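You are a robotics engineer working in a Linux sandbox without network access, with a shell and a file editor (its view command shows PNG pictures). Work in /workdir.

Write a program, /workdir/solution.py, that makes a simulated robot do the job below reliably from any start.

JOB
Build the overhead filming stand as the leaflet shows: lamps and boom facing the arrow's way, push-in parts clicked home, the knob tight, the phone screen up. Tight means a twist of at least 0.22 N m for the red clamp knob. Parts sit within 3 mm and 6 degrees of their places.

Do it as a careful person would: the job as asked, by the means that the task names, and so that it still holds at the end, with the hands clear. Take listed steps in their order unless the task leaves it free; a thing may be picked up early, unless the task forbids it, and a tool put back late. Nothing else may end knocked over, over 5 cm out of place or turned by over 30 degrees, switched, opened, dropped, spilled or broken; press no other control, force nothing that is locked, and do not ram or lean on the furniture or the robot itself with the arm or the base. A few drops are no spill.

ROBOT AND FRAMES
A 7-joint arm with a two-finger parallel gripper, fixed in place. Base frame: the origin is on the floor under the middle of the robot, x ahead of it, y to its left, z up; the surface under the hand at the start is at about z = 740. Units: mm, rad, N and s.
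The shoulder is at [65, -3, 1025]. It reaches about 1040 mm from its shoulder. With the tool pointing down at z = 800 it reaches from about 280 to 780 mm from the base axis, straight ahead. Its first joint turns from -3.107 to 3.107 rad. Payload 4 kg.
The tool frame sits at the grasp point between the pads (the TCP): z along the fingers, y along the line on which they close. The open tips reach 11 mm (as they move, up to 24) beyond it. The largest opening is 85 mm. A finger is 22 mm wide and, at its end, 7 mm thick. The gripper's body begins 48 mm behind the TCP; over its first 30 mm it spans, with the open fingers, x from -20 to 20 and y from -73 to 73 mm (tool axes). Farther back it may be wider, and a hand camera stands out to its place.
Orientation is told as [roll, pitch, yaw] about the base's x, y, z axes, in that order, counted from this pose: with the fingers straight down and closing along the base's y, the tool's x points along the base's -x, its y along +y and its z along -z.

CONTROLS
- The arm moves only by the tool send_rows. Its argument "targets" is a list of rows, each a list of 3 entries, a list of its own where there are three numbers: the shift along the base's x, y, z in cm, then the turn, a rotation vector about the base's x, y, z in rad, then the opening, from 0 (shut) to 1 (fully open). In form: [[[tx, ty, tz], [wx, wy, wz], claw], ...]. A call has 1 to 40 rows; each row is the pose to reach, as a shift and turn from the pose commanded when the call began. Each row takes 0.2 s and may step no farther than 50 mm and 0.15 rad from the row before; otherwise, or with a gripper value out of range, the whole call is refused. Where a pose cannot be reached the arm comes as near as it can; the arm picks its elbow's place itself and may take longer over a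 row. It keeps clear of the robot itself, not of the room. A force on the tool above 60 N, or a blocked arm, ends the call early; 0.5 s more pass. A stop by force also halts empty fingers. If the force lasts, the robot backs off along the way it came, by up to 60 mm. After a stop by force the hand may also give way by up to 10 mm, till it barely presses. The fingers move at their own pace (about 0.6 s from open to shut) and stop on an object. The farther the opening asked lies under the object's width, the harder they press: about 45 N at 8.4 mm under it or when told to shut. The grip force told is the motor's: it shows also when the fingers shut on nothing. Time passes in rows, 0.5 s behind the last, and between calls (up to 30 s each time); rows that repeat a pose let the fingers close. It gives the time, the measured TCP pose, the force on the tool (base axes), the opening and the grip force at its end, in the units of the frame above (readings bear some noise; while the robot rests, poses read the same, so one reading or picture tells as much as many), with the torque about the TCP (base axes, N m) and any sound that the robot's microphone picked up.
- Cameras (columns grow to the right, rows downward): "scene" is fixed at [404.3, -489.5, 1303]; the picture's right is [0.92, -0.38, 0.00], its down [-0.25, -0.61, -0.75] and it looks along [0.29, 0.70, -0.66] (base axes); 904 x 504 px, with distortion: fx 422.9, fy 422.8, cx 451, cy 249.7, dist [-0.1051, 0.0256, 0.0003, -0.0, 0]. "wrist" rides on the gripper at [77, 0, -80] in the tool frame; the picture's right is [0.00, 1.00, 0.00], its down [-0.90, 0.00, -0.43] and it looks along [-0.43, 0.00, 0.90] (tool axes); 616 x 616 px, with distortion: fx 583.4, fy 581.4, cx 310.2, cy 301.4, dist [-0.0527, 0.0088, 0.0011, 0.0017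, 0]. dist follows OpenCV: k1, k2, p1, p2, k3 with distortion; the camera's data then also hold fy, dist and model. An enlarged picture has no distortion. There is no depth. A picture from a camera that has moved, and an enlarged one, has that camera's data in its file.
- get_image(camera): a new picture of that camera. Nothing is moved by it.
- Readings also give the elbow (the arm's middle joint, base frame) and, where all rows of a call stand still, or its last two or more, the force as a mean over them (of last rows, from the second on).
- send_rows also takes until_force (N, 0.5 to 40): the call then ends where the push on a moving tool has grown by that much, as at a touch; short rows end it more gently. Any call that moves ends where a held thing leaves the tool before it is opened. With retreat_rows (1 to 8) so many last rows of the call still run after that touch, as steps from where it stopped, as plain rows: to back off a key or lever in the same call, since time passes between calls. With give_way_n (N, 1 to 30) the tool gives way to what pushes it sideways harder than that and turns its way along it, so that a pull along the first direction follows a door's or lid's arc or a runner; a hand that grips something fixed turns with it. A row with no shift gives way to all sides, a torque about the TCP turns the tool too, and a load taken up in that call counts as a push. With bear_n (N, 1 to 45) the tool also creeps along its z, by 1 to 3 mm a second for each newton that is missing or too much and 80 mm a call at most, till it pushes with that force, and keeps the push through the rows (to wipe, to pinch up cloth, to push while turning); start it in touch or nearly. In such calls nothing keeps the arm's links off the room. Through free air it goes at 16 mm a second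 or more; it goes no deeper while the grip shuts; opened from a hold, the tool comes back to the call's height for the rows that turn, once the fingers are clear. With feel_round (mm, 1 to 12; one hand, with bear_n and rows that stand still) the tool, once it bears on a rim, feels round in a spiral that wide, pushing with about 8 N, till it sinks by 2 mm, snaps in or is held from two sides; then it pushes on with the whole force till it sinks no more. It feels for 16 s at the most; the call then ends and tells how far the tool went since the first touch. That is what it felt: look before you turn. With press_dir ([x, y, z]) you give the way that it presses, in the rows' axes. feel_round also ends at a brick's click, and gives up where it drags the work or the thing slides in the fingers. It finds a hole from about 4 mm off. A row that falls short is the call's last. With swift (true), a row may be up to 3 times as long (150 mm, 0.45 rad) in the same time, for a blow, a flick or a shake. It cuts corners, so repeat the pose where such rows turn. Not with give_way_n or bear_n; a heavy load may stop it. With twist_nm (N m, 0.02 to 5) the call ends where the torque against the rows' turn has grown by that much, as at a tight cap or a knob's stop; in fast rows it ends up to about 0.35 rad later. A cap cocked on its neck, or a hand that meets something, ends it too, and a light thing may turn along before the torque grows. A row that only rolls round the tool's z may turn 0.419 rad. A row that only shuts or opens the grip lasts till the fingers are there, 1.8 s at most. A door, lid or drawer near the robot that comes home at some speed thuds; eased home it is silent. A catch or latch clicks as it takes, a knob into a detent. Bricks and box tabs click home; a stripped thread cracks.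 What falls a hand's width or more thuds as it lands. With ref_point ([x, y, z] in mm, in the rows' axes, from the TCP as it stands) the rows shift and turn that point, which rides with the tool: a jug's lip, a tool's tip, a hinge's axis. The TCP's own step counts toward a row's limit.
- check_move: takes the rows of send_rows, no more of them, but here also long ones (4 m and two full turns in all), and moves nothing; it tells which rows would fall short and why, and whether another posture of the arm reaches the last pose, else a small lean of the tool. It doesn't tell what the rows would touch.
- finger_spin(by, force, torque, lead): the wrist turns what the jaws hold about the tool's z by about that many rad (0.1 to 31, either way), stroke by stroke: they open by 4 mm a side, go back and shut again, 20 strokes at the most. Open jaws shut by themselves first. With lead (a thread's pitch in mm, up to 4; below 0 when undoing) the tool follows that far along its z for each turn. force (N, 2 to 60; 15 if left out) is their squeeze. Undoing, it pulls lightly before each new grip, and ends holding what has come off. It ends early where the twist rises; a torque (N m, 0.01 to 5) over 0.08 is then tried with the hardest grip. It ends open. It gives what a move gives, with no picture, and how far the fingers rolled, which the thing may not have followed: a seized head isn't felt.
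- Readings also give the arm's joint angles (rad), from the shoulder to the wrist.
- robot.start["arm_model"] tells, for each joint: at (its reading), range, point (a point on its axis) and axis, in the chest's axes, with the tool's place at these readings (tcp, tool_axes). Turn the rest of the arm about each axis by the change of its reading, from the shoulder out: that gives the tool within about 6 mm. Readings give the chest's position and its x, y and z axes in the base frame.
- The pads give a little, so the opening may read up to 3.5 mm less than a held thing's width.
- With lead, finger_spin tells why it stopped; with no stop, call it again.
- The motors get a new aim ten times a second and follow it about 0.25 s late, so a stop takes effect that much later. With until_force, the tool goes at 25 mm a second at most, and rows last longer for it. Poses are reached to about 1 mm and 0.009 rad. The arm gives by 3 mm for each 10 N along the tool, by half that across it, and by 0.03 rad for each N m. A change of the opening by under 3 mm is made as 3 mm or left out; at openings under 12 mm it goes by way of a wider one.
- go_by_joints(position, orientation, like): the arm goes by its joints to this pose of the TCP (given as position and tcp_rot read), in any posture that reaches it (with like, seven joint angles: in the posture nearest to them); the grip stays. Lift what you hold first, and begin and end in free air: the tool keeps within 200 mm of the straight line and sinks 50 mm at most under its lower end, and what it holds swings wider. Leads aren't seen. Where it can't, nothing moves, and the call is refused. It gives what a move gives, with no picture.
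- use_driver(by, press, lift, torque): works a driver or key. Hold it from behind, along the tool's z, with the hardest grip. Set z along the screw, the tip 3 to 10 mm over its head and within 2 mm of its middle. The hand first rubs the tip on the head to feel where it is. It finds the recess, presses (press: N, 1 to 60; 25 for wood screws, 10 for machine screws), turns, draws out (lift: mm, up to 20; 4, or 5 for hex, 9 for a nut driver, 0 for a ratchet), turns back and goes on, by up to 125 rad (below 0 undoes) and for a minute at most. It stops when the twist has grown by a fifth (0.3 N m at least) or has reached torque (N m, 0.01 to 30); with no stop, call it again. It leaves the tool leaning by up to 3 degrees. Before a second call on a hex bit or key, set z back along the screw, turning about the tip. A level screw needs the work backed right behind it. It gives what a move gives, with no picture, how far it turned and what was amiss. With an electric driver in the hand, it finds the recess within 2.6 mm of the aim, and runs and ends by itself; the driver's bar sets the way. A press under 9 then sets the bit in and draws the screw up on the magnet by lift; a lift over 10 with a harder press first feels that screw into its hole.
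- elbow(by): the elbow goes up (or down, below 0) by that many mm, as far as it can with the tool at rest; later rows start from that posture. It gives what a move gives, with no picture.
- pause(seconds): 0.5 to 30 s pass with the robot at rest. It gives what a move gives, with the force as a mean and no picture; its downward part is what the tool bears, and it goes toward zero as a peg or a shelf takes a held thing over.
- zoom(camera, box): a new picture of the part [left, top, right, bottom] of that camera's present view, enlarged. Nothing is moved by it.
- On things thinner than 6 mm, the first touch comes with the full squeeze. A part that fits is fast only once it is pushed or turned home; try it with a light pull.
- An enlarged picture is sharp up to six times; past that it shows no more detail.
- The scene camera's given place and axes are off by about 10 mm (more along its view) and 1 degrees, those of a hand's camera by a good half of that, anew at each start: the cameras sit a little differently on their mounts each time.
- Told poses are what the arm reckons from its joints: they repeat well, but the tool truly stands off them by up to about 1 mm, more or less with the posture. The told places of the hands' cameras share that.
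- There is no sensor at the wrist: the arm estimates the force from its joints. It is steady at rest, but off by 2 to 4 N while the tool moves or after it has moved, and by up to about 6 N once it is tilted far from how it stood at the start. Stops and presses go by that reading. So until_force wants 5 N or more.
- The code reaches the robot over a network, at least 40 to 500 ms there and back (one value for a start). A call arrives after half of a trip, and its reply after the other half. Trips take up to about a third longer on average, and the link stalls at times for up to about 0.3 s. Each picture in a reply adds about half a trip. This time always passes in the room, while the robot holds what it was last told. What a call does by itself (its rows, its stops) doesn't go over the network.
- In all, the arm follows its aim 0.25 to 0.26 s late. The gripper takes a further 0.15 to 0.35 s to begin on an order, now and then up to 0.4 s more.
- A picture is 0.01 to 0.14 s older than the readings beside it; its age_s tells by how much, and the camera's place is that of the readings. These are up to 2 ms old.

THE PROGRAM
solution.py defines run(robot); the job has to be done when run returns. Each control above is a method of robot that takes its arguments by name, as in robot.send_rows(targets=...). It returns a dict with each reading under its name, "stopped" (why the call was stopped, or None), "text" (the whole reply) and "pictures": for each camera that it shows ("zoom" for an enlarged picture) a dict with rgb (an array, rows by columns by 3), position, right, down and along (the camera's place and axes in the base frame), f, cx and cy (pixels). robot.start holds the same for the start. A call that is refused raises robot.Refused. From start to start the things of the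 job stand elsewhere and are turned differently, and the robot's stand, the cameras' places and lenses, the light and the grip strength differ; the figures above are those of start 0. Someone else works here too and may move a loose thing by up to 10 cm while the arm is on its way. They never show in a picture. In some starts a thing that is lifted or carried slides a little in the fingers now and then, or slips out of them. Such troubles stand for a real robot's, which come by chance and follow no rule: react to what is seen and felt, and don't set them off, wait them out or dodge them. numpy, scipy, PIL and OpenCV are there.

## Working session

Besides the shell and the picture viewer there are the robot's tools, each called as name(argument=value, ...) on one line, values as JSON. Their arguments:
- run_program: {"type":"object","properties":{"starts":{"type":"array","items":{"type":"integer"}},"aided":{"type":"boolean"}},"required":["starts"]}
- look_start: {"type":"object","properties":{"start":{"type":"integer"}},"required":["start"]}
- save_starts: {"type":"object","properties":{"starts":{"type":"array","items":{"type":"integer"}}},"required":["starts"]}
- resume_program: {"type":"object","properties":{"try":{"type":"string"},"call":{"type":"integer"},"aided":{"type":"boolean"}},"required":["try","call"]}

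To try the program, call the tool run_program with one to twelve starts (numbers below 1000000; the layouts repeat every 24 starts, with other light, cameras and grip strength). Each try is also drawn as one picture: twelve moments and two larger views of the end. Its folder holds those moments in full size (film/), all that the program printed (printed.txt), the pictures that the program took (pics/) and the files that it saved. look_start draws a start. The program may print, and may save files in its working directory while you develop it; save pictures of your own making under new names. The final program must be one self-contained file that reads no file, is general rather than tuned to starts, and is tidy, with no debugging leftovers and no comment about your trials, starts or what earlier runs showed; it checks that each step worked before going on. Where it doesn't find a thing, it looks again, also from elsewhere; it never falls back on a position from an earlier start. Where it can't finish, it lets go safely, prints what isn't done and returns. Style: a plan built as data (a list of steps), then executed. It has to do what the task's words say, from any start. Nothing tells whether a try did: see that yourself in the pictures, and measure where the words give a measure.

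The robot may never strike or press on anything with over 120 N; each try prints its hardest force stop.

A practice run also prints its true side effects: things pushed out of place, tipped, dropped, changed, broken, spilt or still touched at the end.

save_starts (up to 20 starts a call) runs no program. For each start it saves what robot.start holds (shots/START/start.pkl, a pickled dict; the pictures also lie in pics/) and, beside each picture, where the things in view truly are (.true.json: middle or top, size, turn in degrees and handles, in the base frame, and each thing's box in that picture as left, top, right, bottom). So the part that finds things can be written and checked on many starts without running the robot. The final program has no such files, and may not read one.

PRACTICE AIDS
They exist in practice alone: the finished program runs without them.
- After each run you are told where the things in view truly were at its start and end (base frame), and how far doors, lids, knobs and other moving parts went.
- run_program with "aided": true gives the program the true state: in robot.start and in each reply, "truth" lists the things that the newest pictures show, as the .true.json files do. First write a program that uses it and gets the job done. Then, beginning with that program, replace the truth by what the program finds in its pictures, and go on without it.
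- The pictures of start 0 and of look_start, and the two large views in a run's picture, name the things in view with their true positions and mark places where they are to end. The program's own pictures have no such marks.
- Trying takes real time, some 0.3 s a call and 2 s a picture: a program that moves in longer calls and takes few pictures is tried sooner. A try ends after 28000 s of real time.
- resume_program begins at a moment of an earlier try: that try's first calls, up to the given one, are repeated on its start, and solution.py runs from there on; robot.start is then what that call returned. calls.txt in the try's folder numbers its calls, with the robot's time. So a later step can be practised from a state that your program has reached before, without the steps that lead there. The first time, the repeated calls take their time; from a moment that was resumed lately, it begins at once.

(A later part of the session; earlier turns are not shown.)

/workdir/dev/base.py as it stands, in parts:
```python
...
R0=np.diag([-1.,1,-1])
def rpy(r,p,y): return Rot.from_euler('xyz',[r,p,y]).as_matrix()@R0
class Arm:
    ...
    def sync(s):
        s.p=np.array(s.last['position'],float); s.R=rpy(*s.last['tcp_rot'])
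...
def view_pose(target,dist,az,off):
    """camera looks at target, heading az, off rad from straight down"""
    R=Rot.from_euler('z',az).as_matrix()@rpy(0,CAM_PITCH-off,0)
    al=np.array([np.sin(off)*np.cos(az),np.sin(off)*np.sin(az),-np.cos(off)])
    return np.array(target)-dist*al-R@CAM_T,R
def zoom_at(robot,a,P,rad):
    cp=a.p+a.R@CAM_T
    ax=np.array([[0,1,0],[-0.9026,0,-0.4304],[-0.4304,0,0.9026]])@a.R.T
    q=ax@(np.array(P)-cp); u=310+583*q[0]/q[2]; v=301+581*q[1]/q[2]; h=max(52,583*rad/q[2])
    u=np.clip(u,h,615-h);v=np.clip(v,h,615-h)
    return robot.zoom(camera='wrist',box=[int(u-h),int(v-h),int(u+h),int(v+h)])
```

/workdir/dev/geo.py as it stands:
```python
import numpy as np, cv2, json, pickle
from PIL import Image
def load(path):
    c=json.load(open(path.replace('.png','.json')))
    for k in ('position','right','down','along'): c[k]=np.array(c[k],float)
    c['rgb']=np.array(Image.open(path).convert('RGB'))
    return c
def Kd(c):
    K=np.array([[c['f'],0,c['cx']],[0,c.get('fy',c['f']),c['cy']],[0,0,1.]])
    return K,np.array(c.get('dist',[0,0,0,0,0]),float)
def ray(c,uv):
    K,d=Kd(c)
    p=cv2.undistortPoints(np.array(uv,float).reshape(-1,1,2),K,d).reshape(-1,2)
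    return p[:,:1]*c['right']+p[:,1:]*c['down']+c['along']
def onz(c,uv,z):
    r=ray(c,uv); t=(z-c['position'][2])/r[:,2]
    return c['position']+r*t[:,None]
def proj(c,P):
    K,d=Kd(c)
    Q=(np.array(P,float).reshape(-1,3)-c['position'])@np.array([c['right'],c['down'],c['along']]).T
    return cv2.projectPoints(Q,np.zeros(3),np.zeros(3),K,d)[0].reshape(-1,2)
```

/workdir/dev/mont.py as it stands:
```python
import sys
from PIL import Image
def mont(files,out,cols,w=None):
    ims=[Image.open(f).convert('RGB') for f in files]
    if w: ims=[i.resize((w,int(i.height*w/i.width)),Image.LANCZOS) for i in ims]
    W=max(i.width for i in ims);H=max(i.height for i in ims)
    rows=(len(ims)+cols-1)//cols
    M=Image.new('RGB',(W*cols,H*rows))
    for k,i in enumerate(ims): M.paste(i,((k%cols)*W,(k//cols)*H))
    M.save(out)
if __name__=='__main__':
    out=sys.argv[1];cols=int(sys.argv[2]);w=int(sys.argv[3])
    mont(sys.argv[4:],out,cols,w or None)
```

```bash
cd /workdir
cat > dev/kin.py <<'E'
import numpy as np
from scipy.spatial.transform import Rotation as Rot
class Kin:
    def __init__(s,start):
        m=start['arm_model']; A=np.array(start['chest axes'],float).T; o=np.array(start['chest position'],float)
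        s.q0=np.array(m['at']); s.lim=np.array(m['range'])
        s.pt=np.array(m['point'])@A.T+o; ax=np.array(m['axis'])@A.T; s.ax=ax/np.linalg.norm(ax,axis=1)[:,None]
        s.p0=A@np.array(m['tcp'])+o; s.R0=Rot.from_matrix(A@np.array(m['tool_axes']).T).as_matrix()
    def fk(s,q):
        R=np.eye(3);t=np.zeros(3);P=[];W=[]
        for a,p,Ri in zip(s.ax,s.pt,Rot.from_rotvec(s.ax*(q-s.q0)[:,None]).as_matrix()):
            P.append(R@p+t);W.append(R@a)
            t=R@(p-Ri@p)+t;R=R@Ri
        return R@s.p0+t,R@s.R0,np.array(P),np.array(W)
    def ik(s,p,R,q=None,it=60):
        if q is None:
            az=np.arctan2(p[1],p[0]); q=np.array([az,.5,0,1.3,0,1.2,0.])
            Rq=s.fk(q)[1]; q[6]=-np.arctan2(Rq[:,1]@R[:,0],Rq[:,0]@R[:,0])
        q=np.array(q,float)
        for _ in range(it):
            pp,RR,P,W=s.fk(q)
            e=np.r_[(p-pp)/300,Rot.from_matrix(R@RR.T).as_rotvec()]
            J=np.r_[np.cross(W,pp-P).T/300,W.T]
            Ji=J.T@np.linalg.inv(J@J.T+1e-3*np.eye(6))
            n=np.zeros(7);n[2]=-0.3*q[2]
            dq=Ji@e+(np.eye(7)-Ji@J)@n*(_<it-10)
            q+=dq*min(1,0.4/np.abs(dq).max()); q[:6]=np.clip(q[:6],s.lim[:6,0],s.lim[:6,1])
        q[6]=(q[6]+np.pi)%(2*np.pi)-np.pi
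        return q,np.linalg.norm(e)*300
E
python3 - <<'E'
import sys; sys.path.insert(0,'dev')
from kin import *; from base import *
import pickle
k=Kin(pickle.load(open('shots/0/start.pkl','rb')))
for s in range(12):
    st=pickle.load(open(f'shots/{s}/start.pkl','rb'))
    print(np.round(k.fk(np.array(st['joint angles']))[0]-st['position'],1),end=' ')
p,R,P,W=k.fk(np.zeros(7)); np.set_printoptions(precision=3,suppress=True); print(p,R,P,W,sep='\n')
for t in ([941,283,750],[740,416,820],[597,544,750]):
  for tilt in (0,.2,.4,.6,.8,1.0,1.2):
    az=np.arctan2(t[1],t[0]); R=Rot.from_euler('z',az).as_matrix()@rpy(0,-tilt,0)
    print(t,tilt,*k.ik(np.array(t,float),R))
E
```

```text
[0.3 0.7 0.5] [-0.5 -0.  -0.6] [ 0.1 -0.4  0.1] [0.2 0.2 0.5] [-0.3 -0.2 -0.2] [-1.  -0.6  0.2] [ 0.3 -0.6  0.7] [-0.5 -0.2 -0. ] [-0.1 -0.5 -0.1] [ 0.  -0.9  0.1] [-0.5 -0.1 -0.1] [-0.7  0.1  0. ] [  59.775    1.44  2069.514]
[[-1. -0. -0.]
 [ 0. -1.  0.]
 [-0.  0.  1.]]
[[  59.9      0.     896.5  ]
 [  59.912   -5.42  1024.9  ]
 [  59.858  -11.72  1235.219]
 [  59.829   -5.381 1445.661]
 [  59.866    0.991 1654.102]
 [  59.848    1.191 1760.014]
 [  59.747    1.419 1927.414]]
[[ 0.  0.  1.]
 [ 0.  1.  0.]
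 [ 0.  0. -1.]
 [ 0.  1. -0.]
 [ 0. -0. -1.]
 [ 0.  1. -0.]
 [ 0. -0. -1.]]
[941, 283, 750] 0 [ 0.206  2.03   0.298  0.035 -0.314  2.042  2.721] 666.3685826918171
[941, 283, 750] 0.2 [ 0.229  1.937  0.275  0.035 -0.28   2.042  2.808] 625.5335922694641
[941, 283, 750] 0.4 [ 0.255  1.829  0.236  0.035 -0.233  2.042  2.903] 582.6805947511394
[941, 283, 750] 0.6 [ 0.315  1.565  0.045  0.035 -0.03   0.968  3.115] 229.2068625135845
[941, 283, 750] 0.8 [0.315 1.412 0.002 0.572 0.043 0.359 3.084] 2.905316455220455e-13
[941, 283, 750] 1.0 [ 0.33   1.378  0.04   0.834 -0.061 -0.07  -3.13 ] 4.589020892196514e-13
[941, 283, 750] 1.2 [ 0.317  1.425  0.     0.938 -0.057 -0.422 -3.099] 4.729533540495739e-13
[740, 416, 820] 0 [ 0.498  1.75   0.191  0.035 -0.224  2.042  2.955] 390.1817315448335
[740, 416, 820] 0.2 [ 0.549  1.484  0.04   0.035 -0.032  1.572  3.102] 83.581345610647
[740, 416, 820] 0.4 [0.554 1.123 0.    0.778 0.022 0.841 3.089] 6.188349138013813e-13
[740, 416, 820] 0.6 [0.559 1.019 0.003 1.124 0.059 0.4   3.049] 1.7269968062208992e-13
[740, 416, 820] 0.8 [ 0.592  0.988  0.059  1.362  0.007 -0.006  3.067] 3.80109493450356e-13
[740, 416, 820] 1.0 [ 0.568  1.018  0.007  1.518 -0.106 -0.396 -3.077] 4.919595305780562e-13
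[740, 416, 820] 1.2 [ 0.567  1.099  0.     1.601 -0.074 -0.759 -3.108] 8.474511972418558e-13
[597, 544, 750] 0 [ 0.76   1.734  0.155  0.035 -0.174  2.042  3.008] 325.8778397901261
[597, 544, 750] 0.2 [0.795 1.277 0.    0.595 0.013 1.07  3.081] 1.2807031693845445e-13
[597, 544, 750] 0.4 [0.8   1.127 0.001 1.017 0.041 0.598 3.052] 3.4349418512169966e-13
[597, 544, 750] 0.6 [0.82  1.066 0.029 1.294 0.092 0.185 2.982] 4.1216396627881625e-13
[597, 544, 750] 0.8 [ 0.836  1.068  0.044  1.488 -0.132 -0.213 -3.093] 4.2933250058306134e-13
[597, 544, 750] 1.0 [ 0.818  1.127  0.002  1.607 -0.115 -0.594 -3.09 ] 2.6157091695507546e-13
[597, 544, 750] 1.2 [ 0.821  1.229  0.     1.655 -0.094 -0.943 -3.116] 5.82288027764923e-13
```

```bash
cd /workdir; cat >> dev/base.py <<'E'
def split(R):
    z=R[:,2]; ax=np.cross([0,0,-1.],z); n=np.linalg.norm(ax)
    t=ax/n*np.arctan2(n,-z[2]) if n>1e-9 else np.zeros(3)
    Y=Rot.from_rotvec(-t).as_matrix()@R@R0.T
    return t,np.arctan2(Y[1,0],Y[0,0])
def join(t,y): return Rot.from_rotvec(t).as_matrix()@rpy(0,0,y)
def travel(a,k,p,R,zs=1020):
    q=np.array(a.last['joint angles']); qg,e=k.ik(np.array(p,float),R)
    if e>1: print('unreachable',p); return False
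    t0,y0=split(a.R);t1,y1=split(R)
    want=(qg[6]-q[6])+(qg[0]-q[0])-(qg[2]-q[2])*0.8-(qg[4]-q[4])*0.2
    dy=y1-y0; dy+=2*np.pi*np.round((want-dy)/(2*np.pi))
    p0=a.p.copy(); n=int(max(np.linalg.norm(p-p0)/40,(abs(dy)+np.linalg.norm(t1-t0))/0.13,1))+1
    P=[(p0+(p-p0)*u,join(t0+(t1-t0)*u,y0+dy*u)) for u in np.linspace(0,1,n+1)[1:]]
    P+=[P[-1]]*2
    for i in range(0,len(P),18):
        c=P[i:i+18]
        r=a.r.send_rows(targets=[[list((pp-a.p)/10),list(Rot.from_matrix(RR@a.R.T).as_rotvec()),a.claw] for pp,RR in c]); a.last=r
        a.p,a.R=c[-1]
        if r['stopped']: print(r['text']); a.sync(); return False
    print(np.round(p),r['position'],np.round(Rot.from_matrix(rpy(*r['tcp_rot'])@R.T).as_rotvec(),3),r['joint angles'],np.round(qg,2))
    return True
E
cat dev/base.py dev/kin.py > solution.py; cat >> solution.py <<'E'
def run(robot):
    a=Arm(robot); k=Kin(robot.start)
    F=[575,93,770]
    def go(t,d,az,off):
        p,R=view_pose(t,d,az,off)
        return travel(a,k,p,R)
    for az,off in [(0.6,0.1),(0.5,0.6),(np.pi/2,0.5),(np.pi,0.1),(-np.pi/2,0.5)]:
        if go(F,340,az,off): robot.get_image(camera='wrist'); zoom_at(robot,a,F,85)
    robot.zoom(camera='scene',box=[300,0,600,170])
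    if go([690,260,800],420,0.0,0.9):
      robot.get_image(camera='wrist')
      for P,r in [([641,246,833],100),([641,246,895],30),([641,246,765],30),([689,189,791],55),([740,416,786],55)]: zoom_at(robot,a,P,r)
    if go([690,300,800],330,0.1,0.4):
      robot.get_image(camera='wrist')
      for P,r in [([641,246,895],30),([720,330,790],90)]: zoom_at(robot,a,P,r)
    if go([850,320,760],400,0.0,0.7):
      robot.get_image(camera='wrist')
      for P,r in [([941,283,750],60)]: zoom_at(robot,a,P,r)
    if go([515,280,756],380,0.1,0.7):
      robot.get_image(camera='wrist')
      for P,r in [([522,325,756],30),([509,234,756],30)]: zoom_at(robot,a,P,r)
    for t,d,az,off,r in [([721,-9,776],370,-0.3,0.7,120),([721,-9,776],330,-0.3,0.3,120),([449,-73,752],300,-0.5,0.0,80),([449,-73,752],300,-1.0,0.9,80),([555,-235,762],300,-0.8,0.9,80),([555,-235,762],300,-1.5,1.0,80)]:
        if go(t,d,az,off): robot.get_image(camera='wrist'); zoom_at(robot,a,t,r)
E
```

```text
(no output)
```

run_program(starts=[0], aided=true)

```text
start 0: the program ran to its end; ended at 64 s after 54 calls; force stops 0; side effects: none; picture: runs/006_start0/film.png
truly, at the start (base frame, mm): steel counterweight middle [332.0, 153.0, 747.0], turned -160.0 degrees; steel counterweight middle [509.0, 234.0, 756.0], turned -91.0 degrees; wooden boom middle [721.0, -9.0, 776.0], turned 99.0 degrees; red phone middle [555.0, -235.0, 762.0], turned -90.0 degrees; small fill lamp middle [740.0, 416.0, 786.0], turned -15.0 degrees; small microphone middle [689.0, 189.0, 791.0], turned -54.0 degrees; square column middle [641.0, 246.0, 833.0], turned 60.0 degrees; red clamp knob middle [522.0, 325.0, 756.0], turned -1.0 degrees; yellow phone cradle middle [449.0, -73.0, 752.0], turned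 54.0 degrees
truly, at the end (base frame, mm): steel counterweight middle [332.0, 153.0, 747.0], turned -160.0 degrees; steel counterweight middle [509.0, 234.0, 756.0], turned -91.0 degrees; wooden boom middle [721.0, -9.0, 776.0], turned 99.0 degrees; red phone middle [555.0, -235.0, 762.0], turned -90.0 degrees; small fill lamp middle [740.0, 416.0, 786.0], turned -15.0 degrees; small microphone middle [689.0, 189.0, 791.0], turned -54.0 degrees; red clamp knob middle [522.0, 325.0, 756.0], turned -1.0 degrees; yellow phone cradle middle [449.0, -73.0, 752.0], turned 54.0 degrees; filming stand parts board middle [595.0, 55.0, 756.0], turned -90.0 degrees; blue iron foot middle [575.0, 93.0, 769.0], turned -90.0 degrees; filming stand leaflet middle [865.0, 55.0, 873.0], turned -90.0 degrees
[ 584.   99. 1007.] [584.4, 99.2, 1006.9] [ 0.003  0.002 -0.001] [0.588, 1.0, 1.194, 0.757, -0.674, 2.005, -2.347] [ 0.25  0.85  0.    0.73  0.12  1.88 -2.77]
[484.  43. 983.] [484.0, 43.5, 983.2] [ 0.001  0.004 -0.003] [0.972, 0.487, 1.34, 1.824, -0.644, 1.168, -2.075] [ 0.05  0.25 -0.    1.8  -0.08  0.96 -2.65]
[575.  11. 993.] [574.8, 11.3, 992.6] [-0.001 -0.004 -0.002] [0.494, 0.641, 0.923, 1.347, -0.557, 1.415, -1.147] [-0.01  0.53 -0.    1.32 -0.06  1.29 -1.54]
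[ 563.   93. 1007.] [563.6, 93.0, 1007.5] [ 0.     0.003 -0.002] [0.696, 0.326, 0.632, 1.71, -0.201, 0.829, -0.014] [ 0.23  0.3   0.    1.7   0.1   0.81 -0.28]
[575. 175. 993.] [574.9, 174.0, 992.6] [ 0.003 -0.003 -0.001] [0.464, 0.611, 0.213, 1.185, -0.072, 1.368, 1.295] [0.35 0.61 0.   1.17 0.05 1.38 1.21]
[ 465.  260. 1023.] [465.5, 259.7, 1023.0] [ 0.003  0.003 -0.001] [0.696, 0.218, -0.079, 1.794, 0.442, 0.843, 2.121] [0.76 0.22 0.   1.8  0.42 0.83 2.14]
[ 635.  294. 1021.] [634.5, 294.5, 1020.6] [-0.002 -0.003  0.   ] [0.436, 1.002, -0.192, 0.328, 0.152, 1.855, 2.738] [ 0.46  1.    0.    0.32 -0.02  1.86  2.77]
[ 687.  320. 1008.] [686.7, 319.7, 1008.6] [0.003 0.    0.005] [0.483, 0.871, -0.134, 0.67, 0.237, 1.388, 2.569] [0.53 0.87 0.   0.67 0.13 1.38 2.61]
[366. 265. 989.] [365.6, 264.6, 988.9] [ 0.002  0.003 -0.003] [0.635, 0.175, -0.237, 1.904, 0.274, 0.902, 2.22] [0.84 0.16 0.   1.91 0.22 0.89 2.28]
[ 584.   33. 1001.] [583.7, 33.0, 1001.2] [ 0.003  0.004 -0.001] [0.141, 0.389, 0.031, 1.548, 0.106, 0.974, 2.676] [0.12 0.39 0.   1.55 0.13 0.97 2.66]
[6.900e+02 1.000e+00 1.001e+03] [689.8, 1.0, 1001.2] [-0.002 -0.001 -0.002] [-0.019, 1.065, -0.007, 0.255, -0.035, 1.962, 2.845] [-0.02  1.06  0.    0.26 -0.04  1.96  2.85]
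[480. -90. 947.] [479.7, -89.6, 947.2] [-0.002 -0.004  0.001] [-0.328, 0.693, -0.091, 1.279, -0.049, 1.599, 2.899] [-0.28  0.69 -0.    1.28 -0.09  1.61  2.94]
[378.  37. 901.] [378.2, 37.0, 900.5] [ 0.001  0.001 -0.   ] [0.895, 0.253, 0.415, 2.276, 0.579, 0.681, 1.185] [0.55 0.25 0.   2.26 0.7  0.75 1.04]
[ 464. -141.  911.] [463.9, -141.7, 910.6] [ 0.    -0.002 -0.   ] [0.15, 0.271, 0.361, 2.192, 0.489, 0.354, 2.091] [-0.14  0.27  0.    2.18  0.72  0.42  1.86]
[545. -91. 897.] [544.7, -90.3, 897.0] [-0.002 -0.     0.004] [0.504, 0.658, 0.552, 1.696, 0.302, 0.873, 1.396] [0.15 0.62 0.   1.68 0.67 1.01 1.08]
```

```bash
cd /workdir; ls runs/006_start0/pics/*.png | xargs -n1 basename | tr '\n' ' '; Z=($(ls runs/006_start0/pics/*zoom.png)); python3 dev/mont.py dev/a.png 3 616 ${Z[@]:0:6};  python3 dev/mont.py dev/b.png 3 616 ${Z[@]:6:9}; python3 dev/mont.py dev/c.png 3 616 ${Z[@]:15:9}
```

```text
000_scene.png 000_wrist.png 005_wrist.png 006_zoom.png 009_wrist.png 010_zoom.png 012_wrist.png 013_zoom.png 016_wrist.png 017_zoom.png 019_wrist.png 020_zoom.png 022_zoom.png 024_wrist.png 025_zoom.png 027_zoom.png 028_zoom.png 029_zoom.png 030_zoom.png 032_wrist.png 033_zoom.png 034_zoom.png 037_wrist.png 038_zoom.png 040_wrist.png 041_zoom.png 042_zoom.png 045_wrist.png 046_zoom.png 048_wrist.png 049_zoom.png 052_wrist.png 053_zoom.png 055_wrist.png 056_zoom.png 059_wrist.png 060_zoom.png 062_wrist.png 063_zoom.png 
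```

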